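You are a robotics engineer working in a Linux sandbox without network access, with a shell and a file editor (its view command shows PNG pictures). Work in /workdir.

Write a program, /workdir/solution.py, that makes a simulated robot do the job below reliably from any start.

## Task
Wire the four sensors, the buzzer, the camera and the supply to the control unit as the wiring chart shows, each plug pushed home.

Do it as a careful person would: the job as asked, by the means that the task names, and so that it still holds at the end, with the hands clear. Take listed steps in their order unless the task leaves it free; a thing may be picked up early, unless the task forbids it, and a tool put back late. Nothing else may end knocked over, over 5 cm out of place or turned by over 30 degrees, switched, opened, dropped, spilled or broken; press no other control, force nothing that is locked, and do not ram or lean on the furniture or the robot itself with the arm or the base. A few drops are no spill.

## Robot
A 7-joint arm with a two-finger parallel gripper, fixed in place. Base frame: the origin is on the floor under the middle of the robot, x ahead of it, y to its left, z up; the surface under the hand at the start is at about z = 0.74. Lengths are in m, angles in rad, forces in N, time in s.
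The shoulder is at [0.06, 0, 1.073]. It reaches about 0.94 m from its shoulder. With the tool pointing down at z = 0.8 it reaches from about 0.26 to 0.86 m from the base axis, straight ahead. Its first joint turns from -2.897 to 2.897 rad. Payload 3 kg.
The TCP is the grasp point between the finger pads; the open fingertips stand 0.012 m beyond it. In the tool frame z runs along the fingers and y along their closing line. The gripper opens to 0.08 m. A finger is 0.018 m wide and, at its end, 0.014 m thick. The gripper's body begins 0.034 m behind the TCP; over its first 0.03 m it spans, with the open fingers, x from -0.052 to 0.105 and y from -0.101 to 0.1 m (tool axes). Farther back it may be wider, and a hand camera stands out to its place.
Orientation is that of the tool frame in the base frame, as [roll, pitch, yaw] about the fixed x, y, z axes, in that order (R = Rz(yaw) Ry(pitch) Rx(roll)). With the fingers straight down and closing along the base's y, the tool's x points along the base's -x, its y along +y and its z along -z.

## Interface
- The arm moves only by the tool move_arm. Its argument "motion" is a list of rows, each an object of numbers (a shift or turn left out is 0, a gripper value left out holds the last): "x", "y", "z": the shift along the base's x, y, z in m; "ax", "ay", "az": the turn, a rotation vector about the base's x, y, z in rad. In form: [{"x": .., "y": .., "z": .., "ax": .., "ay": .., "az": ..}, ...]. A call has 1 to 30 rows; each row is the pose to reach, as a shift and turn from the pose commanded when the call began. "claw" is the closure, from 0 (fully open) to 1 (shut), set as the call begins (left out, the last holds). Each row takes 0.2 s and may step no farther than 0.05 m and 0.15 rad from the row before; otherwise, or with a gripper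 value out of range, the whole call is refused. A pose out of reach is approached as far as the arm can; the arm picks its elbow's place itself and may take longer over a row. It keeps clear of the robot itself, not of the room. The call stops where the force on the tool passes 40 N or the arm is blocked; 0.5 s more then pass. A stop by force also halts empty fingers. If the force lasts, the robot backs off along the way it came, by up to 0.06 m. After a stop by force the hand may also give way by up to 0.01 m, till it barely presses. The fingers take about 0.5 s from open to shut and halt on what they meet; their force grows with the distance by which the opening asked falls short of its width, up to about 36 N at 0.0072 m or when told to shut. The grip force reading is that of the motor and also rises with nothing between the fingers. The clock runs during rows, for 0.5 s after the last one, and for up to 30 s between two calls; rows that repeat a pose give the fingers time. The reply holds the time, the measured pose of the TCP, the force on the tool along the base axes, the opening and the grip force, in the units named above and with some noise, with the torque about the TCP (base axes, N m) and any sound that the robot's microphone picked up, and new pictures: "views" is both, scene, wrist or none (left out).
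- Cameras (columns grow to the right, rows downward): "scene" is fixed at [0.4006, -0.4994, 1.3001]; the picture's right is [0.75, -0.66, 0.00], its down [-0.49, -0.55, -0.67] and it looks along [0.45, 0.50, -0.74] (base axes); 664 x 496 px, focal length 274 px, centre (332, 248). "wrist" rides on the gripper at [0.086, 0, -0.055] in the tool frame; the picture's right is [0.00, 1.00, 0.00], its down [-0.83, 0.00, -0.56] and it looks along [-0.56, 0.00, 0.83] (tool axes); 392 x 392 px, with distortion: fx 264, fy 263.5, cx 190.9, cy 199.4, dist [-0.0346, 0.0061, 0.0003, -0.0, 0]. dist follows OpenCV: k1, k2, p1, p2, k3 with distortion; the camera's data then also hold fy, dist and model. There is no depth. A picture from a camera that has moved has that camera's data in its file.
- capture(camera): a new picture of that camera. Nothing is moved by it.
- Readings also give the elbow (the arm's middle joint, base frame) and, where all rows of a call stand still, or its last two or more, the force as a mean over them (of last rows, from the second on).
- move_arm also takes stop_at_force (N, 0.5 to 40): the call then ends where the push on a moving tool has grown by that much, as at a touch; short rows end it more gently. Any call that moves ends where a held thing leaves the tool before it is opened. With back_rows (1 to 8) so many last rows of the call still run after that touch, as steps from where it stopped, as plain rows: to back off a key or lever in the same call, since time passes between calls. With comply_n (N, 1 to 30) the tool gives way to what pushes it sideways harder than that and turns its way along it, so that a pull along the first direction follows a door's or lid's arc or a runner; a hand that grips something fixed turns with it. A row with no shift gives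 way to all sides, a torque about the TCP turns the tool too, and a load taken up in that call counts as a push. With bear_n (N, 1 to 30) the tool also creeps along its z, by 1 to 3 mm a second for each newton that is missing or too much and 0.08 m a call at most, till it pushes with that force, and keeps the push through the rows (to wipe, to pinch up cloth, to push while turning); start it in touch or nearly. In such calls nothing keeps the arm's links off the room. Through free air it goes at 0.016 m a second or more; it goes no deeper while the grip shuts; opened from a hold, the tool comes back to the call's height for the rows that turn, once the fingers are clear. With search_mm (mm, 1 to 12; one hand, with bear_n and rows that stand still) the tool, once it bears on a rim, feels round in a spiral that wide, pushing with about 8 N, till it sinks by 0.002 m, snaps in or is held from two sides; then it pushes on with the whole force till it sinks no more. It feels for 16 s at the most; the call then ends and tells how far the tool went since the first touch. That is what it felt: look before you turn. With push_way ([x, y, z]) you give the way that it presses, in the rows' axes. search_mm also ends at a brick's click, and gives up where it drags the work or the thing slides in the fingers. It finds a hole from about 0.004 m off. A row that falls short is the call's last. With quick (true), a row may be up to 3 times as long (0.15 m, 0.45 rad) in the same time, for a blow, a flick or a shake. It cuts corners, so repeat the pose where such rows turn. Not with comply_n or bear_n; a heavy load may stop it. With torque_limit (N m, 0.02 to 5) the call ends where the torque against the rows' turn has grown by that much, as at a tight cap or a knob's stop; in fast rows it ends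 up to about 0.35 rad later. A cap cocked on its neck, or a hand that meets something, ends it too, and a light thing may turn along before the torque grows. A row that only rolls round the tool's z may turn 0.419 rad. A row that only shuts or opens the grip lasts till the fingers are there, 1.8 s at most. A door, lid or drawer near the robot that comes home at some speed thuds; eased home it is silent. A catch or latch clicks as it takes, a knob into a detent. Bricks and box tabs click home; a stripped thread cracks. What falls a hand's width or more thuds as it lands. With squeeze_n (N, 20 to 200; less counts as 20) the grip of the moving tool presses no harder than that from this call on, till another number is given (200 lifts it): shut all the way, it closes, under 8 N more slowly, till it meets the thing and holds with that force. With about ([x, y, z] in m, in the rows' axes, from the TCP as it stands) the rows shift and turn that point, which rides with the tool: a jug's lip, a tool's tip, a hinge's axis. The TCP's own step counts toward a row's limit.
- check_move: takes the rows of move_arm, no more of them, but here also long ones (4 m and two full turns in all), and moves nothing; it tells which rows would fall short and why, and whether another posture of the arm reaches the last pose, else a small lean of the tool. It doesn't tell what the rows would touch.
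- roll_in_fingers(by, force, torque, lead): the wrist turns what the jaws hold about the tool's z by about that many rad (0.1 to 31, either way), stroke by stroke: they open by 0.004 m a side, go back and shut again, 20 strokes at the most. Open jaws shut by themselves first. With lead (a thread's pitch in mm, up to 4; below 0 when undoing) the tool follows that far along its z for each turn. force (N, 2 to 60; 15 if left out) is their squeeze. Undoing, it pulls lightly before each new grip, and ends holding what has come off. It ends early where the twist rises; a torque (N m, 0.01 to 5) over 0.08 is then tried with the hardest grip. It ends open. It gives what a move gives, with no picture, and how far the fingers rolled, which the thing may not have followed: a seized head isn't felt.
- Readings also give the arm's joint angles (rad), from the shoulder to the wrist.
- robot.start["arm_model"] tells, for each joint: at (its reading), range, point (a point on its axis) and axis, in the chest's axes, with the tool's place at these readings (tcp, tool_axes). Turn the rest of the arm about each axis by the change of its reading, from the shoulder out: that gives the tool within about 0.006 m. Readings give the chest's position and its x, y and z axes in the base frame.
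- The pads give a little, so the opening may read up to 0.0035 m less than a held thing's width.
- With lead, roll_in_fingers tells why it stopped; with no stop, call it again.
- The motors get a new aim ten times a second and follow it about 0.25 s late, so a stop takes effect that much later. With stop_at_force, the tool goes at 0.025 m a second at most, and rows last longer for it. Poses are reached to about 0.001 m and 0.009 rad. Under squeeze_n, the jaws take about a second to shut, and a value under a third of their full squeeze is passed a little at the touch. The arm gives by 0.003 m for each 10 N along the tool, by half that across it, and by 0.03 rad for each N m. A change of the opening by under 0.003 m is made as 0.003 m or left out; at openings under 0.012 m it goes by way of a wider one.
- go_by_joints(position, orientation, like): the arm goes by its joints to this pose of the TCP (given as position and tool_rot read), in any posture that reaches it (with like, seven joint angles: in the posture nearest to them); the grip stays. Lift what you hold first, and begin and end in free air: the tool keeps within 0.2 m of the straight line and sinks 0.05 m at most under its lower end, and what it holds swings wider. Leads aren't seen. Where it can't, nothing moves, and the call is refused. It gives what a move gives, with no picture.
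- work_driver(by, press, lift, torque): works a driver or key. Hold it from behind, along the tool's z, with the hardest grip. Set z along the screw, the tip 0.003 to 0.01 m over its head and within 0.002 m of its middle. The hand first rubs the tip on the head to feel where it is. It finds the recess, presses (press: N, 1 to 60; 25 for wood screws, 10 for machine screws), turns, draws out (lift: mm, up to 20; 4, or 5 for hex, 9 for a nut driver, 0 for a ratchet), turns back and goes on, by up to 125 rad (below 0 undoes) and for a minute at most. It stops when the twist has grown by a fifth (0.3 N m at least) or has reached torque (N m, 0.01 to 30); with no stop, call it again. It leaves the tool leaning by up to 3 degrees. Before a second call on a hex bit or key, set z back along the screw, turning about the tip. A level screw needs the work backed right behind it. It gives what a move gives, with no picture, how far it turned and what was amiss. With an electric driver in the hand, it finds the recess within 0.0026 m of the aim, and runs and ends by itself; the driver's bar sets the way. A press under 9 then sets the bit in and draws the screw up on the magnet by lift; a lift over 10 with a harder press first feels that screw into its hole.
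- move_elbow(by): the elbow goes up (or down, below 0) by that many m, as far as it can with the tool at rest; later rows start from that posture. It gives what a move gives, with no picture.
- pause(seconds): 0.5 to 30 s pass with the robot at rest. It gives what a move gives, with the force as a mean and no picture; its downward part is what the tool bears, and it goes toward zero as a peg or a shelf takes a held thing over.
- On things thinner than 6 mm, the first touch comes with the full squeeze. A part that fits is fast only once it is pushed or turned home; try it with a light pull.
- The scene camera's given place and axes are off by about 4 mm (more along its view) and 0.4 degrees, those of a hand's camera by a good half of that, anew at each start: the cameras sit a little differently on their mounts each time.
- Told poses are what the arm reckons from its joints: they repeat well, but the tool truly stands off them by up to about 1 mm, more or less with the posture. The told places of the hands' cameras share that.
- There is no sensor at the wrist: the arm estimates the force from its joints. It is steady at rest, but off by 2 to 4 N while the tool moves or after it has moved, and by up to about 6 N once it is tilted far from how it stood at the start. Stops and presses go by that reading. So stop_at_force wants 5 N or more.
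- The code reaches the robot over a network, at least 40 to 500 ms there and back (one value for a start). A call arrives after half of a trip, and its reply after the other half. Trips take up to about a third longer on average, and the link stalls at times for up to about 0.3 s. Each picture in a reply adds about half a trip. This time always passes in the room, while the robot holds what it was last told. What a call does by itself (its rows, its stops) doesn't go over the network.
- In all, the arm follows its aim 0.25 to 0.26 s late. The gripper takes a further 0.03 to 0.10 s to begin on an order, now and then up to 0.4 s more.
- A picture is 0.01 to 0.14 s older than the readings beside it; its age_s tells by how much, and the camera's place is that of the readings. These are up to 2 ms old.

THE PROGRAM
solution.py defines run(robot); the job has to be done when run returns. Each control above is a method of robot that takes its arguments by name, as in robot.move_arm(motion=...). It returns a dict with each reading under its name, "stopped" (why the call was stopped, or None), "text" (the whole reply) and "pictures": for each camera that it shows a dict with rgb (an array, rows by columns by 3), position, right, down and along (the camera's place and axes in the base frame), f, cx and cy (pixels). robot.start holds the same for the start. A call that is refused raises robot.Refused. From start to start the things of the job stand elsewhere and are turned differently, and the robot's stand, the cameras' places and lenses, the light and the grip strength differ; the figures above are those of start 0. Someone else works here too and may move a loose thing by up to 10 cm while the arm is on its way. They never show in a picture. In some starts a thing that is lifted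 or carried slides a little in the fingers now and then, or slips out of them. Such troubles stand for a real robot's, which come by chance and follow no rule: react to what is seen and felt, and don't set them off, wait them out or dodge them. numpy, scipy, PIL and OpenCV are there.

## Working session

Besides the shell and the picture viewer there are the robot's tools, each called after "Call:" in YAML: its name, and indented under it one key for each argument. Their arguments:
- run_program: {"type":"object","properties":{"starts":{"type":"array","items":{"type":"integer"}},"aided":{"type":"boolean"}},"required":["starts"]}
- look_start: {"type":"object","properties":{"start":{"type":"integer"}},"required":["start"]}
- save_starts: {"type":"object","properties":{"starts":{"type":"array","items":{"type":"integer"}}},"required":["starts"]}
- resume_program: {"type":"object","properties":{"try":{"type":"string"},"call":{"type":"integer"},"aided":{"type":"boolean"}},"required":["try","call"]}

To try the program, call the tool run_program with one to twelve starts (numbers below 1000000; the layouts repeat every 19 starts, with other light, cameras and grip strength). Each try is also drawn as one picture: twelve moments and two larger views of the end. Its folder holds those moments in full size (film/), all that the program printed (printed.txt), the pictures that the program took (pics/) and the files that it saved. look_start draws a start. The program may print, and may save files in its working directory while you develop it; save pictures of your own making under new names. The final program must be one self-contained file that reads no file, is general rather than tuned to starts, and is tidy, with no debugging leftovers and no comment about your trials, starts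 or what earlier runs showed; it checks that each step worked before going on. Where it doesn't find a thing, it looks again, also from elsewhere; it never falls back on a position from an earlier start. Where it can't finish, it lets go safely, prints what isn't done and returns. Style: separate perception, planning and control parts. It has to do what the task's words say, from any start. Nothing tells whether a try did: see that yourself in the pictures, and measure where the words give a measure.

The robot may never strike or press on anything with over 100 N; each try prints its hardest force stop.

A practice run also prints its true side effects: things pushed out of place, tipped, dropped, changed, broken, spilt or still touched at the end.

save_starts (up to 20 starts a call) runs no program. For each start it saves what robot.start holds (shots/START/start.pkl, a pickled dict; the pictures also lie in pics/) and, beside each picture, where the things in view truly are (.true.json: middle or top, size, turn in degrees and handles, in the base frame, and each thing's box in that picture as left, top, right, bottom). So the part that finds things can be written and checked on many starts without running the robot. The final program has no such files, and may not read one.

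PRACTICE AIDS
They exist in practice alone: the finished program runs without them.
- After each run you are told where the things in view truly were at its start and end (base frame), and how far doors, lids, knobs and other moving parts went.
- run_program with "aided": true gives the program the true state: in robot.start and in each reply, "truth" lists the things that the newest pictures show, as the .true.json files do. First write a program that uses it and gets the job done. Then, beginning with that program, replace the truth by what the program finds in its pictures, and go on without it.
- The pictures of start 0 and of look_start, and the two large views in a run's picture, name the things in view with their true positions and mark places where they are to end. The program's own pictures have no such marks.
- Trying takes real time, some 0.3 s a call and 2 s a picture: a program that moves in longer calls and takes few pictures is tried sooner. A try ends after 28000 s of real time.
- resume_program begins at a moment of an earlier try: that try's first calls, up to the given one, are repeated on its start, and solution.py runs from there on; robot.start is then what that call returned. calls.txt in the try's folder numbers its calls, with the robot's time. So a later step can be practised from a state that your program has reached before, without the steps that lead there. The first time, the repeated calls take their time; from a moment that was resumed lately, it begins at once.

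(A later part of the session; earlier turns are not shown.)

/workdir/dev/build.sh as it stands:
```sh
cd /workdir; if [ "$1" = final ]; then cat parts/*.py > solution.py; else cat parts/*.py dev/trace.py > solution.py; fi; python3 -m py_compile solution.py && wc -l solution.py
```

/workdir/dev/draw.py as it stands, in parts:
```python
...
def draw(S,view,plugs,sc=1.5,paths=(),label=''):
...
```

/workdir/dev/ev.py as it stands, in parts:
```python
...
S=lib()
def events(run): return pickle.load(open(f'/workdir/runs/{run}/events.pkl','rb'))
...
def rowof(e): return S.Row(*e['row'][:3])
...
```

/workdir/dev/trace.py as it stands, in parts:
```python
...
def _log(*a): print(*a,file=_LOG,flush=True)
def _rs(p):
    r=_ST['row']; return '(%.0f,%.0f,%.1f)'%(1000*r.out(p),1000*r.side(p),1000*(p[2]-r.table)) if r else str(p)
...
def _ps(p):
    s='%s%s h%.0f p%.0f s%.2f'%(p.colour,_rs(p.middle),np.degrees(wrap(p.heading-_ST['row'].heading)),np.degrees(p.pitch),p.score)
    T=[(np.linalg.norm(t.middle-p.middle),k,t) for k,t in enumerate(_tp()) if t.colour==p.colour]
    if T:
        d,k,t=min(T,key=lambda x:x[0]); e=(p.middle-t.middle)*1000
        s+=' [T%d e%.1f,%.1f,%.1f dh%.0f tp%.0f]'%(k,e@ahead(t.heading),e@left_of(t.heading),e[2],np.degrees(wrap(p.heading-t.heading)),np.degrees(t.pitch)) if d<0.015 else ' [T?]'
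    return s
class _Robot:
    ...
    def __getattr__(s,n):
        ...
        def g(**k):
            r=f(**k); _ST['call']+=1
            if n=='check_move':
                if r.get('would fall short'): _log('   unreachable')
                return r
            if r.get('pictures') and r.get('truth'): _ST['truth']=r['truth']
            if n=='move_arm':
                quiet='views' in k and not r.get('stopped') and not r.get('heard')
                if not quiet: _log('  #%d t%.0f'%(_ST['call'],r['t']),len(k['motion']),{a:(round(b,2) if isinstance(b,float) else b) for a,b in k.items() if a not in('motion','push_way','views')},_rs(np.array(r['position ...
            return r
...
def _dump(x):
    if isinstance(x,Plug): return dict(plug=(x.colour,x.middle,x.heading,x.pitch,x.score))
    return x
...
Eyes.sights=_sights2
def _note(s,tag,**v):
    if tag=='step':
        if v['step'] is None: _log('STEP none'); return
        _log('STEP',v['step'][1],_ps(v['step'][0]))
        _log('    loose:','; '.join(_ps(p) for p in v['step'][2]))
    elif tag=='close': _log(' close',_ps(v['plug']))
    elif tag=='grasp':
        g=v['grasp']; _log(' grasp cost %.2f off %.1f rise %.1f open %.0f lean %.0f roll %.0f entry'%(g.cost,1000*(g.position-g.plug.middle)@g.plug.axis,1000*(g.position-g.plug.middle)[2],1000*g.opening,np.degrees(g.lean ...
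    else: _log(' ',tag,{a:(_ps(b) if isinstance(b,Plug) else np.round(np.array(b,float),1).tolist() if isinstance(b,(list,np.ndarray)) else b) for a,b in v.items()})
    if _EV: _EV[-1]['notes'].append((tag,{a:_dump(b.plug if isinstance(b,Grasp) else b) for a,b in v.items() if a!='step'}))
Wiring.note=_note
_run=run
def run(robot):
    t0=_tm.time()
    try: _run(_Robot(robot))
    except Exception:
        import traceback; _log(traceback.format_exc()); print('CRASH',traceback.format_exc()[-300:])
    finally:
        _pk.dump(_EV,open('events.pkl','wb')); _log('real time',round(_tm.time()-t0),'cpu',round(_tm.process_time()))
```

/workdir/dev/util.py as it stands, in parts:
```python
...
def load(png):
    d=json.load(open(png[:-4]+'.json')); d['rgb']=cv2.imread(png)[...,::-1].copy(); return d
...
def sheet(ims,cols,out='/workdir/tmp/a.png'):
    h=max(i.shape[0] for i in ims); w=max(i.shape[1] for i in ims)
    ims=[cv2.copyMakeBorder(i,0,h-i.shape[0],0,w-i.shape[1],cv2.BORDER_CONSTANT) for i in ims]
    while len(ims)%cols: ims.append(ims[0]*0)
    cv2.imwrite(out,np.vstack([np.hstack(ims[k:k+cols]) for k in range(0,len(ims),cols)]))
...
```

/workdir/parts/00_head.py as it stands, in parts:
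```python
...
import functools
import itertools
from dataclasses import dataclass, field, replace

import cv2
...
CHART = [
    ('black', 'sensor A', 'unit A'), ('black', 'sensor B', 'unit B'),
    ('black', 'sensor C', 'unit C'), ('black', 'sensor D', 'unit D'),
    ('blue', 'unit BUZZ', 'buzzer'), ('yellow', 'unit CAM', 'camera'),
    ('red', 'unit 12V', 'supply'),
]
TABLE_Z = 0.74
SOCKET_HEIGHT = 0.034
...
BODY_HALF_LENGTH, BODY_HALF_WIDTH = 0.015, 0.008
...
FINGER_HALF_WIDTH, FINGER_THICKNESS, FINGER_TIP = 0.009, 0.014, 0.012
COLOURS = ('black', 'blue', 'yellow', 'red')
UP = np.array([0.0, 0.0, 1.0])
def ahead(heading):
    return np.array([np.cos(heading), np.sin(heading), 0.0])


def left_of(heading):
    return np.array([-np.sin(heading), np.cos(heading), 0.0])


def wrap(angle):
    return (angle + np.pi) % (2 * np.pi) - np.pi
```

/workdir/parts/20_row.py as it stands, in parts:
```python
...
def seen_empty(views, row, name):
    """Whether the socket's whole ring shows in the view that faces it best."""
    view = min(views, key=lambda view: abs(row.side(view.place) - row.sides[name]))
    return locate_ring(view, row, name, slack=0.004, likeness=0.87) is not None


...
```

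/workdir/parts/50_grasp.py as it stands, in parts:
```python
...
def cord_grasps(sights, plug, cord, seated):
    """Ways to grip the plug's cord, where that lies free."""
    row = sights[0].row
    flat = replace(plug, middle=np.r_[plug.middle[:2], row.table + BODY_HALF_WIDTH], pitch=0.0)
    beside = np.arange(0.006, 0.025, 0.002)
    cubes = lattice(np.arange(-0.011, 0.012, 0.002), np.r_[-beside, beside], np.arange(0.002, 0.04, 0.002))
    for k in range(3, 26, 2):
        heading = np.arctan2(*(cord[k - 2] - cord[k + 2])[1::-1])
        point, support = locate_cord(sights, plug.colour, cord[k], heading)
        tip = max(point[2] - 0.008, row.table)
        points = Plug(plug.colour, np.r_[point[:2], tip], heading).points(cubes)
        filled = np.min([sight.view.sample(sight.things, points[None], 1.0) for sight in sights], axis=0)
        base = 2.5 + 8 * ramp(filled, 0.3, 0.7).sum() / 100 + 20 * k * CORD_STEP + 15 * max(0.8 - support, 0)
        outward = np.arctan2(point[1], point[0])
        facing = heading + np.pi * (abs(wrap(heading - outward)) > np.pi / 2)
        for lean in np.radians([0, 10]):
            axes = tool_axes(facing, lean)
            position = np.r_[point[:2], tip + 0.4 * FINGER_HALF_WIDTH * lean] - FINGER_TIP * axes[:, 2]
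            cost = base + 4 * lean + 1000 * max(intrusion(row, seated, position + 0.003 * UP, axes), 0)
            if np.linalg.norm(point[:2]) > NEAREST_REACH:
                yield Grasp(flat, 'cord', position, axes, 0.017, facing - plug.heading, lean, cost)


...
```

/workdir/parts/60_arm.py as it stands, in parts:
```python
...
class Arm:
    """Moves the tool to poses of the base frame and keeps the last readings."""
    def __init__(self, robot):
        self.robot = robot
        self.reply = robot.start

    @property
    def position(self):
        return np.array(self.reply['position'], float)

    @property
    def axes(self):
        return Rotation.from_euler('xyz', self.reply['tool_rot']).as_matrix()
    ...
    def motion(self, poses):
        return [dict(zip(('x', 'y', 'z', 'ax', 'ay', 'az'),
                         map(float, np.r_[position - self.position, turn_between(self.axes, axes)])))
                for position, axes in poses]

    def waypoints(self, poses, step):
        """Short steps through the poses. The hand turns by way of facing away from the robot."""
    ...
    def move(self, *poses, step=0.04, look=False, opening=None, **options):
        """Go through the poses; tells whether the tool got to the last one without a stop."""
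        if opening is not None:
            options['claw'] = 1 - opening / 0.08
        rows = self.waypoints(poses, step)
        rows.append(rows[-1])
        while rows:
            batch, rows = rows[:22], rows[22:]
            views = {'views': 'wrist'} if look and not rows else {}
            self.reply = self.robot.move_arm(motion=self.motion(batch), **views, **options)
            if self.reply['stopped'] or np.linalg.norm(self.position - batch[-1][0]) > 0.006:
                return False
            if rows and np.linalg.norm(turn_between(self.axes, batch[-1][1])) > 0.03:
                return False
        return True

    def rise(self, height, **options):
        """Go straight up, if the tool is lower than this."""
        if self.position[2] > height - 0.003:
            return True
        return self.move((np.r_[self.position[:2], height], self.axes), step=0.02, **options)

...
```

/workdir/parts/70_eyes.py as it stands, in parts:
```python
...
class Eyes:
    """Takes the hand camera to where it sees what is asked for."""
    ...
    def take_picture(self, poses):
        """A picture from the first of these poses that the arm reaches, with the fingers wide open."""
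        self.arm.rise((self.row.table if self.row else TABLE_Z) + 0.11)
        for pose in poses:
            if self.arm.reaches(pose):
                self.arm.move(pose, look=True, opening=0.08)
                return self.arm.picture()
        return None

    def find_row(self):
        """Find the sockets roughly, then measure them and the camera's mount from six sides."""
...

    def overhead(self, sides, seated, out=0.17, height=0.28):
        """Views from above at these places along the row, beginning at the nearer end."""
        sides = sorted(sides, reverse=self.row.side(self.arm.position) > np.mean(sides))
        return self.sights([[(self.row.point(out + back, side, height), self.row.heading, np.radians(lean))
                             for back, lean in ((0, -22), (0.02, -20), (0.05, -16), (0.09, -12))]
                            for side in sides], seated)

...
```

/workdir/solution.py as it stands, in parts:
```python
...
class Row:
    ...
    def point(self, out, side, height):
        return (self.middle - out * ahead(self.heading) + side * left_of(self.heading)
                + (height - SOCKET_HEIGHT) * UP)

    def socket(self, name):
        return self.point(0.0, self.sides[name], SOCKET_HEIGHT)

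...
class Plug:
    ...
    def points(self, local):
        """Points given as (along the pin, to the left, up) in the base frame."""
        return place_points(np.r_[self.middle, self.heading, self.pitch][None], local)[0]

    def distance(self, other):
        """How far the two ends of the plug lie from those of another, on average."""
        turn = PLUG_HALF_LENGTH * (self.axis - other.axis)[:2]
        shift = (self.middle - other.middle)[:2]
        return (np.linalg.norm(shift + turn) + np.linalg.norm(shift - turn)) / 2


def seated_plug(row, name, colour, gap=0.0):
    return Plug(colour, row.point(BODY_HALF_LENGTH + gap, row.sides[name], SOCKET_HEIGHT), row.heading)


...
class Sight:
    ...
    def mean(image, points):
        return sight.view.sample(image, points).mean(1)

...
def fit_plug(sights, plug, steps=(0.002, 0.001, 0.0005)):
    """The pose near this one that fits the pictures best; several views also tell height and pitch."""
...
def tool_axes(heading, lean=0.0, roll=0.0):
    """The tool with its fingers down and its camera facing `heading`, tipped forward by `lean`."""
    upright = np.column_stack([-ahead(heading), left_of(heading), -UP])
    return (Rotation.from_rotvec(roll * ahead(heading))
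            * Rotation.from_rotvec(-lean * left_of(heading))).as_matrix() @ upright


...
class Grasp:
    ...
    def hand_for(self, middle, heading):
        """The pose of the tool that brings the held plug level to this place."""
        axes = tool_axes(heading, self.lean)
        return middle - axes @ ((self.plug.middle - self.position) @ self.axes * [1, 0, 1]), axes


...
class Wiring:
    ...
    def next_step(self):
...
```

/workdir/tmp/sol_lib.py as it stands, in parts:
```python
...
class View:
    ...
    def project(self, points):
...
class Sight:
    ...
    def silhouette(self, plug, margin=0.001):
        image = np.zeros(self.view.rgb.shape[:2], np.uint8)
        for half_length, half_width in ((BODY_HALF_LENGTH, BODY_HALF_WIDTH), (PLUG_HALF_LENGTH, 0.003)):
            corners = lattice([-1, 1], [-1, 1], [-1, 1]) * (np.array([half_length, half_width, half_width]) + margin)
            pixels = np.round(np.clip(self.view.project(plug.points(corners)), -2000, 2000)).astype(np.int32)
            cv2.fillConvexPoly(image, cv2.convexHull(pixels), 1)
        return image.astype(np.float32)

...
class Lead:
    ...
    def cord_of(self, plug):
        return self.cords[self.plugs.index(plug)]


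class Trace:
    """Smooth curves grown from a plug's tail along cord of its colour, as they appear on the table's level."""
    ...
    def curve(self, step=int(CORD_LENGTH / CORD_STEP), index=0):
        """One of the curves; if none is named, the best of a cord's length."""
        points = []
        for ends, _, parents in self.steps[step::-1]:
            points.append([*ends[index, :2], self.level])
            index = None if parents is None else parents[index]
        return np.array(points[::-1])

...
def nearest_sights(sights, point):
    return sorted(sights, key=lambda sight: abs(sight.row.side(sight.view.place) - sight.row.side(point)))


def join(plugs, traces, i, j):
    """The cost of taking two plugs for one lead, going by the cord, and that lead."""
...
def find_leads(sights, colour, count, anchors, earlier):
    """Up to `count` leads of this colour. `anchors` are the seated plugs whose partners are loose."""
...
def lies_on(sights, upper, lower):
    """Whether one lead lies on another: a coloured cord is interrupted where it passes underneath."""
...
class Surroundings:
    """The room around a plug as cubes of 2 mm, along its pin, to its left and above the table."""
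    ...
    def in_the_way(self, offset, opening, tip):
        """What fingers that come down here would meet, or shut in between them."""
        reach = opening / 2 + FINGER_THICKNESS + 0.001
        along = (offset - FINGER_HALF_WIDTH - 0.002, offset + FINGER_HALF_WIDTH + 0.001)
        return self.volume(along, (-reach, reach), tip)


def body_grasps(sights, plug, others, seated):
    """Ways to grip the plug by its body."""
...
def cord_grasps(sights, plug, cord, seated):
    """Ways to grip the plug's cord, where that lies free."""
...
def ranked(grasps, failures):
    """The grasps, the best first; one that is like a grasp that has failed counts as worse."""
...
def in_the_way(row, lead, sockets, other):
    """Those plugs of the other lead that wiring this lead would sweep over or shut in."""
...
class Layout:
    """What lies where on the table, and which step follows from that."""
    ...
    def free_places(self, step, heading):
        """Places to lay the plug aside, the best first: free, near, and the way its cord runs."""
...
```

```bash
cd /workdir; python3 - <<'E'
p='parts/60_arm.py'; s=open(p).read()
s=s.replace('''        self.reply = robot.start

''','''        self.reply = robot.start
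        self.sounds = []

    def call(self, control, **arguments):
        self.reply = getattr(self.robot, control)(**arguments)
        self.sounds += re.findall(r'\\w+', str(self.reply.get('heard') or ''))

''',1)
s=s.replace("self.reply = self.robot.move_arm(motion=self.motion(batch), **views, **options)","self.call('move_arm', motion=self.motion(batch), **views, **options)")
a=s.index('    def rise(')
s=s[:a]+'''    def creep(self, *poses, step=0.03):
        """Go through the poses slowly, ending where something holds the tool back twice at the same place."""
        for pose in poses:
            stops = []
            while not self.move(pose, step=step, stop_at_force=8):
                if len(stops) > 2 or any(np.linalg.norm(self.position - stop) < 0.02 for stop in stops):
                    return False
                if 'force' not in (self.reply['stopped'] or ''):
                    return False
                stops.append(self.position)
        return True

    def above(self, height):
        """The present pose, raised to this height if it is lower."""
        return np.r_[self.position[:2], max(height, self.position[2])], self.axes

    def set_fingers(self, opening):
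        self.call('move_arm', motion=[{}] * 3, claw=1 - opening / 0.08)

    def reaches(self, *poses):
        rows = self.waypoints(poses, 0.2)
        rows = rows[::-1][::4][::-1]
        return not self.robot.check_move(motion=self.motion(rows)).get('would fall short')

    def go_home(self):
        """Back to the first posture, by the joints."""
        start = self.robot.start
        try:
            self.call('go_by_joints', position=start['position'], orientation=start['tool_rot'],
                      like=start['joint angles'])
        except self.robot.Refused:
            self.move((np.array(start['position']), Rotation.from_euler('xyz', start['tool_rot']).as_matrix()))

    def picture(self):
        return self.reply['pictures'].get('wrist') or self.robot.capture(camera='wrist')['pictures']['wrist']
'''
open(p,'w').write(s)
p='parts/00_head.py'; s=open(p).read()
s=s.replace("import itertools\n","import itertools\nimport re\n")
open(p,'w').write(s)
p='parts/70_eyes.py'; s=open(p).read()
s=s.replace('''        self.arm.rise((self.row.table if self.row else TABLE_Z) + 0.11)
''','')
a=s.index('    def overhead(')
s=s[:a]+'''    def overhead(self, sides, seated, out=0.245, height=0.36):
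        """Views from above at these places along the row, beginning at the nearer end."""
        sides = sorted(sides, reverse=self.row.side(self.arm.position) > np.mean(sides))
        choices = [[(self.row.point(out + back, side, height), self.row.heading, np.radians(lean))
                    for back, lean in ((0, -22), (0.02, -20), (0.05, -16), (0.09, -12))] for side in sides]
        sights = self.sights(choices, seated)
        if len(sights) < len(sides):
            self.arm.go_home()
            sights = self.sights(choices, seated)
        return sights

    def around(self, plug, seated, quarters):
        """Close views of a plug, each turned by so many quarter turns from looking along it."""
        outward = np.arctan2(plug.middle[1], plug.middle[0])
        lengthwise = wrap(plug.heading - outward + np.pi * (abs(wrap(plug.heading - outward)) > np.pi / 2))
        gazes = [lengthwise - np.copysign(np.pi / 2, lengthwise) * quarter for quarter in quarters]
        return self.sights([[(np.r_[plug.middle[:2], self.row.table + 0.2] - 0.085 * ahead(outward + gaze)
                              - back * ahead(outward), outward + np.clip(gaze, -1.6, 1.6), np.radians(-10))
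                             for back in (0, 0.025, -0.03, 0.05, 0.08, 0.12)] for gaze in gazes], seated)
'''
open(p,'w').write(s)
E
python3 -c "
import pickle; d=pickle.load(open('/workdir/shots/0/start.pkl','rb')); print(d.keys())"
cat > parts/80_hands.py <<'E'


# ---------------------------------------------------------------------------
# Control: picking, carrying and plugging
# ---------------------------------------------------------------------------

class Hands:
    CARRY_HEIGHT = 0.105
    CLEAR_HEIGHT = 0.13
    STAND_OFF = 0.019           # from the seat; the pin's tip is then 9 mm clear of the socket

    def __init__(self, arm, row):
        self.arm, self.row = arm, row

    def holding(self, grasp):
        low, high = (0.0012, 0.0065) if grasp.kind == 'cord' else (0.0135, 0.017)
        return low < self.arm.opening < high

    def let_go(self, opening=0.022):
        """Open the fingers and draw them up; if they are caught under a cord, step aside and try again."""
        arm, row = self.arm, self.row
        arm.set_fingers(opening)
        low = arm.position[2]
        for out, side in ((1, 0), (0, 1), (0, -2), (2, 1)):
            if arm.creep(arm.above(row.table + self.CLEAR_HEIGHT)):
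                return
            down = np.r_[arm.position[:2], max(arm.position[2] - 0.03, low)]
            arm.creep((down, arm.axes), (down + 0.025 * (side * left_of(row.heading) - out * ahead(row.heading)), arm.axes))

    def pick(self, grasp):
        """Grip the plug or its cord where it lies; tells whether that alone is between the fingers."""
        arm, axes = self.arm, grasp.axes
        over = np.r_[grasp.position[:2], self.row.table + self.CLEAR_HEIGHT]
        if arm.move((over, axes), (over - 0.05 * UP, axes), opening=grasp.opening):
            on_table = grasp.position[2] < self.row.table + FINGER_TIP + 0.001
            near = grasp.position + (0.003 if on_table else 0.0) * UP
            if arm.creep((near + 0.018 * UP, axes)):
                arm.move((near, axes), step=0.0025, stop_at_force=7)
            if arm.position[2] < near[2] + 0.002:
                if on_table:
                    arm.move((grasp.position - 0.003 * UP, axes), step=0.001, stop_at_force=5)
                    arm.move((arm.position + 0.0008 * UP, axes))
                arm.set_fingers(0.0)
                if self.holding(grasp):
                    return True
        self.let_go(grasp.opening)
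        return False

    def laying_pose(self, grasp, place, heading):
        return grasp.hand_for(np.r_[place[:2], self.row.table + BODY_HALF_WIDTH + 0.001], heading)

    def lay_down(self, grasp, place, heading, lift=0.02):
        """Take the held plug to this place just above the table and leave it there; tells whether it got there."""
        arm = self.arm
        position, axes = self.laying_pose(grasp, place, heading)
        level = max(position[2] + lift, arm.position[2])
        drawn_back = arm.position - 0.02 * (grasp.kind == 'cord') * ahead(grasp.plug.heading)
        arrived = arm.creep((np.r_[drawn_back[:2], level], arm.axes), (np.r_[position[:2], level], axes))
        arrived = arrived and self.holding(grasp)
        if self.holding(grasp) and self.row.out(arm.position) > 0.03:
            arm.move((np.r_[arm.position[:2], position[2]], arm.axes), step=0.004, stop_at_force=6)
        self.let_go(min(grasp.opening, 0.022))
        return arrived

    def carry(self, grasp, position, axes):
        """Lift the held plug over the others, first toward the devices, and lower it to this pose."""
        arm, row = self.arm, self.row
        out, side = row.out(arm.position), row.side(arm.position)
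        inward = row.point(min(out, 0.09), side + 0.25 * (row.side(position) - side), self.CARRY_HEIGHT)
        return arm.creep((arm.position + 0.02 * UP, arm.axes), (inward, arm.axes),
                         (np.r_[position[:2], inward[2] - 0.02], axes), (position, axes)) and self.holding(grasp)

    def push_home(self, grasp, seat):
        """Push the held plug in, rocking it if it sticks; tells whether it snapped into its seat."""
        arm, way = self.arm, ahead(self.row.heading)
        rocking = [dict(zip(('ax', 'ay', 'az'), map(float, 0.04 * sign * axis)))
                   for axis in (left_of(self.row.heading), UP) for sign in (1, 1, 1, -1, -1, -1, 0)]
        for options in (dict(motion=[{}] * 2, search_mm=5), dict(motion=rocking, about=(0.02 * way - 0.009 * UP).tolist())):
            heard = len(arm.sounds)
            arm.call('move_arm', bear_n=30, push_way=way.tolist(), **options)
            if not self.holding(grasp):
                return False
            if 'snap' in arm.sounds[heard:]:
                return np.linalg.norm(seat - arm.position) < 0.012
        return False

    def plug_in(self, grasp, name):
        """Take the held plug to the socket and push it home; else it is laid back where it was."""
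        arm = self.arm
        seat, axes = grasp.hand_for(seated_plug(self.row, name, grasp.plug.colour).middle, self.row.heading)
        ready = seat - self.STAND_OFF * ahead(self.row.heading)
        if self.carry(grasp, ready, axes):
            arm.move((ready, axes))
            if self.push_home(grasp, seat):
                self.let_go()
                return True
            arm.move((ready, axes), step=0.005)
        if self.holding(grasp):
            self.lay_down(grasp, grasp.plug.middle, grasp.plug.heading)
        else:
            self.let_go()
        return False

    def press_again(self, plug):
        """Grip a seated plug and push it to the end of its socket."""
        arm, axes = self.arm, tool_axes(plug.heading, np.radians(15))
        grasp = Grasp(plug, 'plug', plug.points([[-0.007, 0, 0.0095]])[0], axes, 0.022, 0.0, np.radians(15), 0.0)
        if not self.pick(grasp):
            return False
        arm.call('move_arm', motion=[{}] * 12, bear_n=30, push_way=ahead(plug.heading).tolist())
        self.let_go()
        return True
E
cat > parts/90_job.py <<'E'


# ---------------------------------------------------------------------------
# The job
# ---------------------------------------------------------------------------

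class Wiring:
    """Keeps what has been plugged in, and works through the chart: look, plan one step, do it."""
    MOST_STEPS = 48
    MOST_CLEARINGS = 7          # in a row, without a plug going in
    SURE = 0.3                  # the most doubt about a lead that is acted on

    def __init__(self, arm, eyes):
        self.arm, self.eyes, self.row = arm, eyes, eyes.row
        self.hands = Hands(arm, self.row)
        self.seated = {}
        self.earlier = []       # the leads as they were last known
        self.failures = []      # grasps that came to nothing
        self.misses = []        # plugs that a step failed on, as they lay
        self.clearings = 0
        self.found_out = 0      # how many plugs were seen to have come out again

    def open_sockets(self):
        return [name for _, *names in CHART for name in names if name not in self.seated]

    def setbacks(self, plug):
        return sum(plug.distance(missed) < 0.015 for missed in self.misses)

    def leads_in(self, sights):
        """The unfinished leads in these views, and whether all of them show whole and unmistakably."""
        leads, wanted = [], 0
        for colour in COLOURS:
            wires = [names for shade, *names in CHART if shade == colour and not set(names) <= set(self.seated)]
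            anchors = [self.seated[name] for names in wires for name in names if name in self.seated]
            earlier = [lead for lead in self.earlier if lead.colour == colour]
            leads += find_leads(sights, colour, len(wires), anchors, earlier) if wires else []
            wanted += len(wires)
        return leads, len(leads) == wanted and all(lead.plugs[1].score and lead.doubt < self.SURE for lead in leads)

    def survey(self):
        """Check the seated plugs and find the loose ones, with a second look from elsewhere if need be."""
        sights = self.eyes.overhead([-0.27, -0.09, 0.09, 0.27], list(self.seated.values()))
        for name in [name for name in self.seated if seen_empty([sight.view for sight in sights], self.row, name)]:
            del self.seated[name]
            self.found_out += 1
        leads, clear = self.leads_in(sights)
        if not clear:
            sights += self.eyes.overhead([-0.34, -0.18, 0.0, 0.18, 0.34], list(self.seated.values()), 0.21, 0.31)
            leads, clear = self.leads_in(sights)
        self.earlier = [lead for lead in leads if lead.doubt < self.SURE] + ([] if clear else self.earlier[:7])
        stacked = {pair for pair in itertools.permutations(leads, 2) if lies_on(sights, *pair)}
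        return Layout(self.row, leads, self.seated, stacked)

    def grasps_for(self, step, layout):
        """Look closely at the plug of this step; the ways to grip it, the best first."""
        plug, seated = step.plug, list(self.seated.values())
        others = [other for other in layout.loose if other is not plug]
        sights, grasps = [], []
        for quarters in ([1, 0], [-1]):
            sights += self.eyes.around(plug, seated, quarters)
            if not sights:
                continue
            close = fit_plug(sights, plug)
            found = plug.score > 0 and close.score > 0.47 and close.distance(plug) < 0.012
            grasps = ranked(body_grasps(sights, close, others, seated), self.failures) if found else []
            if len(sights) > 1 and grasps and grasps[0].cost < 1:
                return grasps
        if len(sights) > 1 and (grasps or plug.score == 0 or self.setbacks(plug)):
            grasps += ranked(cord_grasps(sights, plug, step.lead.cord_of(plug), seated), self.failures)
        return sorted(grasps, key=lambda grasp: grasp.cost)

    def remember(self, step, plug):
        """Note where the plug of this step is now."""
        plugs = tuple(plug if old is step.plug else old for old in step.lead.plugs)
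        self.earlier = [replace(lead, plugs=plugs) if lead is step.lead else lead for lead in self.earlier]

    def plug_in(self, step, grasp):
        if not (self.hands.pick(grasp) and self.hands.plug_in(grasp, step.socket)):
            return False
        self.seated[step.socket] = seated_plug(self.row, step.socket, step.plug.colour)
        self.remember(step, self.seated[step.socket])
        self.clearings = 0
        return True

    def lay_aside(self, step, grasp, layout):
        heading = grasp.plug.heading
        if grasp.kind != 'cord':
            heading = self.row.heading + np.clip(wrap(heading - self.row.heading), -1.3, 1.3)
        self.clearings += 1
        for place in layout.free_places(step, heading)[:40:2]:
            if self.arm.reaches((grasp.position, grasp.axes), self.hands.laying_pose(grasp, place, heading)):
                if not (self.hands.pick(grasp) and self.hands.lay_down(grasp, place, heading)):
                    return False
                self.remember(step, Plug(step.plug.colour, place, heading))
                return True
        return False

    def carry_out(self, step, layout):
        """Plug the step's plug in if it can be gripped for that, else lay it aside; tells whether that worked."""
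        arm = self.arm
        plugging = step.socket and (step.lead.doubt < self.SURE or self.clearings > 1)

        @functools.lru_cache(None)
        def socket_in_reach(lean):
            return arm.reaches((self.row.point(0.018, self.row.sides[step.socket], SOCKET_HEIGHT + 0.01),
                                tool_axes(self.row.heading, lean)))

        tested = []
        for grasp in self.grasps_for(step, layout):
            inserting = plugging and grasp.kind == 'plug'
            if grasp.cost > 25 or len(tested) > 30:
                break
            if inserting and not socket_in_reach(grasp.lean):
                continue
            if any(np.allclose(grasp.axes, other.axes) and grasp.kind != 'cord' for other in tested):
                continue
            tested.append(grasp)
            if arm.reaches((grasp.position, grasp.axes)):
                if self.plug_in(step, grasp) if inserting else self.lay_aside(step, grasp, layout):
                    return True
                self.failures.append(grasp)
                break
        return False

    def work(self):
        """Returns what is not done."""
        idle = 0
        for _ in range(self.MOST_STEPS):
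            layout = self.survey()
            step = layout.next_step(self.setbacks, self.clearings < self.MOST_CLEARINGS)
            idle = 0 if step else idle + 1
            if not self.open_sockets() or idle > 2:
                break
            if step and not self.carry_out(step, layout):
                self.misses.append(step.plug)
        unsure = []
        if self.arm.sounds.count('pop') > self.found_out:
            unsure = [name for name, plug in self.seated.items() if not self.hands.press_again(plug)]
        return [f'no plug in {name}' for name in self.open_sockets()] + [f'{name} may be loose' for name in unsure]


def run(robot):
    arm = Arm(robot)
    eyes = Eyes(arm)
    undone = Wiring(arm, eyes).work() if eyes.find_row() else ['the sockets were not found']
    print('Not done: ' + ', '.join(undone) + '.' if undone else 'All fourteen plugs are home.')
E
python3 - <<'E'
p='/workdir/dev/trace.py'; s=open(p).read()
a=s.index('def _note('); b=s.index('_run=run')
s=s[:a]+'''def _after(cls,name,f):
    old=getattr(cls,name)
    def g(s,*a,**k):
        r=old(s,*a,**k); f(s,r,*a,**k); return r
    setattr(cls,name,g)
def _before(cls,name,f):
    old=getattr(cls,name)
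    def g(s,*a,**k):
        f(s,*a,**k); return old(s,*a,**k)
    setattr(cls,name,g)
def _short(p): return '%s(%.0f,%.0f h%.0f s%.2f)'%(p.colour[:3],1000*_ST['row'].out(p.middle),1000*_ST['row'].side(p.middle),np.degrees(wrap(p.heading-_ST['row'].heading)),p.score)
def _survey(s,r):
    _log('    leads:',' | '.join('%s %s d%.2f'%(_short(l.plugs[0]),_short(l.plugs[1])[3:],l.doubt) for l in r.leads),'stacked',[(r.leads.index(a),r.leads.index(b)) for a,b in r.stacked],'out',s.found_out)
    _EV[-1]['leads']=[([_dump(p) for p in l.plugs],l.cords,l.doubt) for l in r.leads]; _EV[-1]['names']=list(s.seated)
    _pk.dump(_EV[_ST.get('saved',0):],open('ev%03d.pkl'%len(_EV),'wb')) if False else None
_after(Wiring,'survey',_survey)
def _step(s,step,layout):
    _ST['n']=_ST.get('n',0)+1
    _log('STEP',_ST['n'],'ev',len(_EV)-1,'#%d'%_ST['call'],step.socket or 'aside',_ps(step.plug),'doubt %.2f'%step.lead.doubt)
_before(Wiring,'carry_out',_step)
_after(Wiring,'carry_out',lambda s,r,*a:_log('RESULT',_ST['n'],'ok' if r else 'FAIL',len(s.seated)))
def _grasp(s,g):
    _log(' grasp',g.kind,'cost %.2f off %.1f rise %.1f open %.0f lean %.0f roll %.0f'%(g.cost,1000*(g.position-g.plug.middle)@g.plug.axis,1000*(g.position-g.plug.middle)[2],1000*g.opening,np.degrees(g.lean),np.degrees(np.arcsin(g.axes[2,1]))),_ps(g.plug))
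    _EV[-1]['notes'].append(('close',dict(plug=_dump(g.plug),position=g.position,axes=g.axes,kind=g.kind)))
_before(Hands,'pick',_grasp)
_before(Hands,'lay_down',lambda s,g,place,h,**k:_log(' lay',_rs(place),'h%.0f'%np.degrees(wrap(h-s.row.heading))))
_before(Arm,'go_home',lambda s:_log('HOME'))
'''+s[b:]
s=s.replace("            if n=='move_arm':\n","            if n=='move_arm':\n                _ST['t']=r['t']\n").replace("_log('real time',","_log('sim',_ST.get('t'),'real time',")
s=s.replace("if a not in('motion','push_way','views')}","if a not in('motion','push_way','views','about')}").replace("(r.get('stopped') or '')[:110]","(r.get('stopped') or '')[:70]")
open(p,'w').write(s)
E
sh dev/build.sh; python3 -m pyflakes solution.py 2>/dev/null | head
```

```text
dict_keys(['stopped', 'text', 't', 'position', 'tool_rot', 'wrist_force', 'wrist_torque', 'gripper_width', 'grip_force', 'joint angles', 'elbow', 'chest position', 'chest axes', 'pictures', 'arm_model'])
1414 solution.py
```

```bash
cd /workdir; sed -i 's/tip = max(point\[2\] - 0.008, row.table)/tip = max(point[2] - 0.014, row.table)/' parts/50_grasp.py; wc -l parts/* | tail -12; cat > dev/t5.py <<'E'
import sys,time; sys.path.insert(0,'/workdir/dev')
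from ev import *
def fingers(g):
    return [g.position+np.array([[-.009,s*g.opening/2,.012],[.009,s*g.opening/2,.012],[.009,s*(g.opening/2+.014),.012],[-.009,s*(g.opening/2+.014),.012],[-.009,s*g.opening/2,.012]])@g.axes.T for s in(-1,1)]
ims=[]
for a in sys.argv[1:]:
    run,k=a.split(':'); E=events(run); k=int(k)
    while E[k]['kind']!='around': k+=1
    e=E[k]; ss=sights(e); row=rowof(e); seated=[plug(d) for d in e['seated']]
    p=[plug(v['plug']) for t,v in e['notes'] if t=='close'][0]; p=S.fit_plug(ss,p)
    w=S.nearest_sights(sights(E[k-1]),p.middle)[0]; cord=S.Trace(w,p).curve()
    t0=time.process_time()
    B=S.ranked(S.body_grasps(ss,p,[],seated),[]); t1=time.process_time(); C=S.ranked(S.cord_grasps(ss,p,cord,seated),[])
    print(a,k,'cpu %.2f %.2f'%(t1-t0,time.process_time()-t1),B[0].kind,round(B[0].cost,1),[round(c.cost,1) for c in C[:8:2]],'h',round(1000*(C[0].position[2]-row.table),1))
    ims.append(draw(S,ss[-1].view,[p],1.0,fingers(B[0])+fingers(C[0])+[cord[:26]],label=a[-9:]))
sheet(ims,4)
E
python3 dev/t5.py 009_start0:12 009_start2:27 009_start2:35 009_start2:39 009_start2:42 009_start6:34 009_start6:25 009_start6:29
```

```text
   58 parts/00_head.py
   48 parts/10_camera.py
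  137 parts/20_row.py
  220 parts/30_plugs.py
  169 parts/40_cords.py
  130 parts/50_grasp.py
  142 parts/55_order.py
  107 parts/60_arm.py
   65 parts/70_eyes.py
  112 parts/80_hands.py
  146 parts/90_job.py
 1334 total
009_start0:12 14 cpu 0.05 0.02 plug 12.4 [np.float64(5.5), np.float64(8.1), np.float64(9.2), np.float64(11.5)] h 12.0
009_start2:27 27 cpu 0.07 0.02 plug 13.0 [np.float64(3.5), np.float64(4.2), np.float64(5.9), np.float64(6.6)] h 12.0
009_start2:35 35 cpu 0.07 0.02 plug 13.4 [np.float64(3.5), np.float64(4.2), np.float64(6.0), np.float64(6.7)] h 12.0
009_start2:39 39 cpu 0.07 0.02 plug 2.2 [np.float64(3.8), np.float64(14.8), np.float64(15.5), np.float64(17.8)] h 16.4
009_start2:42 43 cpu 0.07 0.02 plug 14.1 [np.float64(20.1), np.float64(21.2), np.float64(23.8), np.float64(25.5)] h 12.0
009_start6:34 34 cpu 0.07 0.02 plug 4.9 [np.float64(3.4), np.float64(3.6), np.float64(4.1), np.float64(4.6)] h 12.0
009_start6:25 26 cpu 0.06 0.02 plug 2.7 [np.float64(2.8), np.float64(3.2), np.float64(3.5), np.float64(3.7)] h 12.0
009_start6:29 30 cpu 0.06 0.02 plug 3.4 [np.float64(2.8), np.float64(3.2), np.float64(3.5), np.float64(3.7)] h 12.0
```

View /workdir/tmp/a.png

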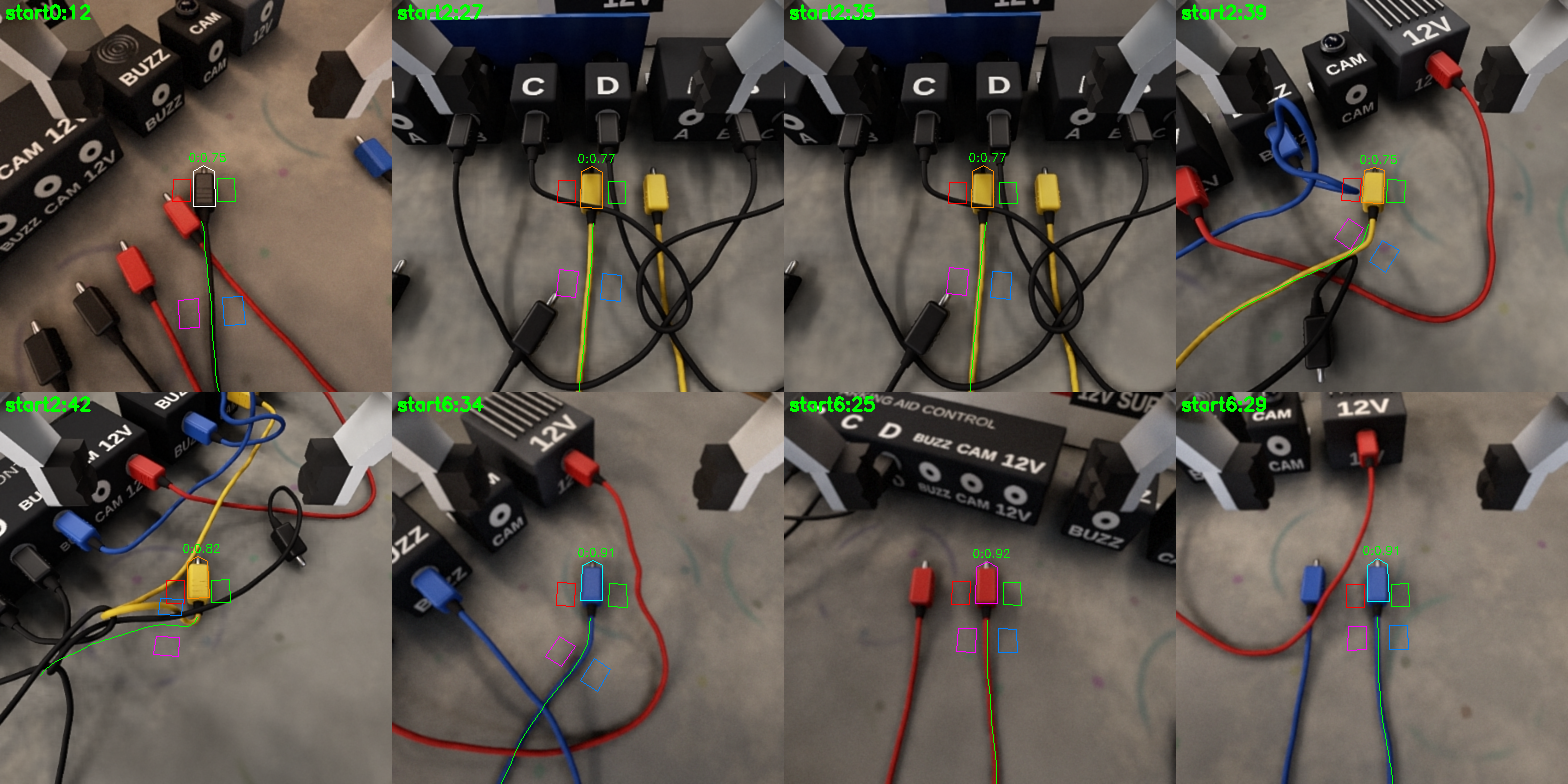

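```bash
cd /workdir; cat > dev/t6.py <<'E'
import sys,time; sys.path.insert(0,'/workdir/dev')
from ev import *
np.set_printoptions(linewidth=200,precision=1,suppress=True)
for run in ['009_start6','009_start2']:
  E=events(run)
  for k,e in enumerate(E[:36]):
    if e['kind']!='around': continue
    ss=sights(e); row=rowof(e); seated=[plug(d) for d in e['seated']]
    p0=[plug(v['plug']) for t,v in e['notes'] if t=='close'][0]; p=S.fit_plug(ss,p0)
    f=lambda ss,p:round(S.Surroundings(ss,p,[]).in_the_way(-0.006,0.026,0.0065)/100,1)
    print(run[-6:],k,p.colour,'z %.1f p %.0f -> z %.1f p %.0f'%(1000*(p0.middle[2]-row.table),np.degrees(p0.pitch),1000*(p.middle[2]-row.table),np.degrees(p.pitch)),f(ss,p0),f(ss,p),'two',f(ss[1:],S.fit_plug(ss[1:],p0)),f(ss[::2],S.fit_plug(ss[::2],p0)))
E=events('009_start6'); e=E[26]; ss=sights(e); p=S.fit_plug(ss,[plug(v['plug']) for t,v in e['notes'] if t=='close'][0])
r=S.Surroundings(ss,p,[]); print(r.filled[22:34].sum(0)[8:29,:14].T[::-1])
E
python3 dev/t6.py
```

```text
start6 2 black z 9.5 p -5 -> z 8.0 p 0 0.0 0.0 two 0.0 0.0
start6 5 black z 8.5 p -1 -> z 8.0 p 0 0.0 0.0 two 0.0 0.0
start6 8 black z 8.5 p -2 -> z 8.0 p 0 0.0 0.0 two 0.0 0.0
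start6 11 black z 8.5 p -1 -> z 8.0 p 0 0.0 0.0 two 0.0 1.6
start6 14 black z 11.0 p -6 -> z 11.0 p -6 4.5 4.5 two 12.6 7.2
start6 17 black z 9.0 p 0 -> z 8.0 p 0 0.1 0.0 two 0.5 0.0
start6 20 black z 8.5 p -2 -> z 8.0 p 0 0.0 0.0 two 0.0 0.0
start6 22 black z 9.0 p -1 -> z 8.0 p 0 0.0 0.0 two 0.0 0.0
start6 24 black z 8.5 p 0 -> z 8.0 p 0 0.0 0.0 two 0.0 0.0
start6 26 red z 8.0 p 0 -> z 8.0 p 0 2.7 2.7 two 11.2 14.7
start6 28 red z 8.5 p -2 -> z 8.0 p 0 0.1 0.1 two 6.1 0.7
start6 30 blue z 9.0 p -1 -> z 8.0 p 0 5.0 4.8 two 5.0 16.6
start6 32 blue z 8.0 p 0 -> z 8.0 p 0 30.6 30.6 two 40.3 44.4
start6 34 blue z 9.0 p -4 -> z 9.0 p -4 6.3 6.3 two 6.5 8.2
start2 2 black z 9.0 p -1 -> z 8.0 p 0 0.0 0.0 two 0.0 0.0
start2 5 black z 8.5 p 0 -> z 8.0 p 0 0.0 0.0 two 0.0 0.0
start2 8 black z 8.5 p -1 -> z 8.0 p 0 0.0 0.0 two 0.1 0.0
start2 11 black z 9.0 p 0 -> z 9.0 p 0 0.4 0.4 two 4.7 0.5
start2 14 black z 8.5 p -2 -> z 8.0 p 0 0.0 0.0 two 0.0 0.0
start2 17 black z 10.0 p -5 -> z 10.0 p -5 0.0 0.0 two 0.0 0.0
start2 19 blue z 8.5 p -1 -> z 8.0 p 0 0.1 0.1 two 1.6 1.2
start2 21 blue z 8.5 p -1 -> z 8.0 p 0 0.0 0.0 two 0.0 0.4
start2 23 red z 8.5 p -1 -> z 8.0 p 0 81.7 83.4 two 108.9 73.0
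start2 25 red z 8.0 p 0 -> z 8.0 p 0 3.9 3.9 two 6.4 13.3
start2 27 yellow z 8.5 p -2 -> z 8.0 p 0 15.7 15.7 two 26.0 36.9
start2 29 yellow z 8.5 p -1 -> z 8.0 p 0 17.6 18.1 two 31.3 36.9
start2 31 yellow z 8.5 p -2 -> z 8.0 p 0 19.3 19.4 two 30.2 41.6
start2 33 yellow z 8.5 p -1 -> z 8.0 p 0 20.3 20.3 two 32.4 44.0
start2 35 yellow z 8.5 p -2 -> z 8.0 p 0 18.8 18.6 two 32.1 43.1
[[0.  0.  0.  0.  0.  0.  0.  1.  0.  0.  0.  0.  0.  0.  0.  0.  0.  0.  0.  0.  0. ]
 [0.  0.  0.  0.  0.  0.  0.4 2.1 0.  0.  0.  0.  0.  0.  0.  0.  0.  0.  0.  0.  0. ]
 [0.  0.  0.  0.  0.  0.  1.1 0.  0.  0.  0.  0.  0.  0.  0.  0.  0.  0.  0.  0.  0. ]
 [0.  0.  0.  0.  0.  0.5 2.3 0.  0.  0.  0.  0.  0.  0.  0.  0.  0.  0.  0.  0.  0. ]
 [0.  0.  0.  0.  0.  1.3 0.  0.  0.  0.  0.  0.  0.  0.  0.  0.  0.  0.  0.  0.  0. ]
 [0.  0.  0.  0.  0.6 2.5 0.  0.  0.  0.  0.  0.  0.  0.  0.  0.  0.  0.  0.  0.  0. ]
 [0.  0.  0.  0.  1.4 0.  0.  0.  0.  0.  0.  0.  0.  0.  0.  0.  0.  0.  0.  0.  0. ]
 [0.  0.  0.  0.5 2.6 0.  0.  0.  0.  0.  0.  0.  0.  0.  0.  0.  0.  0.  0.  0.  0. ]
 [0.  0.  0.  1.  3.3 0.  0.  0.  0.  0.  0.  0.  0.  0.  0.  0.  0.  0.  0.  0.  0. ]
 [0.  0.  0.  1.6 0.3 0.  0.  0.  0.  0.  0.  0.  0.  0.  0.  0.  0.  0.  0.  0.  0. ]
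 [0.  0.  0.  1.2 0.3 0.  0.  0.  0.  0.  0.  0.  0.  0.  0.  0.  0.  0.  0.  0.  0. ]
 [0.  0.  0.  0.  9.5 0.  0.  0.  0.  0.  0.  0.  0.  0.  0.  0.  5.6 0.  0.  0.  0. ]
 [0.  0.  0.  0.2 9.6 0.  0.  0.  0.  0.  0.  0.  0.  0.  0.  0.  8.  0.  0.  0.  0. ]
 [0.  0.  0.  1.3 9.5 0.  0.  0.  0.  0.  0.  0.  0.  0.  0.  0.  8.3 0.  0.  0.  0. ]]
```

```bash
cd /workdir; cat > dev/t7.py <<'E'
import sys,time; sys.path.insert(0,'/workdir/dev')
from ev import *
ims=[]
for a in sys.argv[1:]:
    run,k=a.split(':'); e=events(run)[int(k)]; ss=sights(e)
    p=[plug(v['plug']) for t,v in e['notes'] if t=='close'][0]
    for s in ss:
        q=tuple(map(float,s.view.project(p.middle)))
        c=lambda im:cv2.resize(cv2.getRectSubPix(im,(110,110),q)[::-1,::-1],None,fx=2.3,fy=2.3,interpolation=cv2.INTER_NEAREST)
        m=np.dstack([s.things,s.things,s.things*(1-0.6*s.silhouette(p,0.0015))])
        ims+=[c(s.view.rgb[...,::-1].copy()),c((255*m).astype(np.uint8))]
sheet(ims,6)
E
python3 dev/t7.py 009_start2:23 009_start6:26 009_start6:30 009_start6:14
```

```text
(no output)
```

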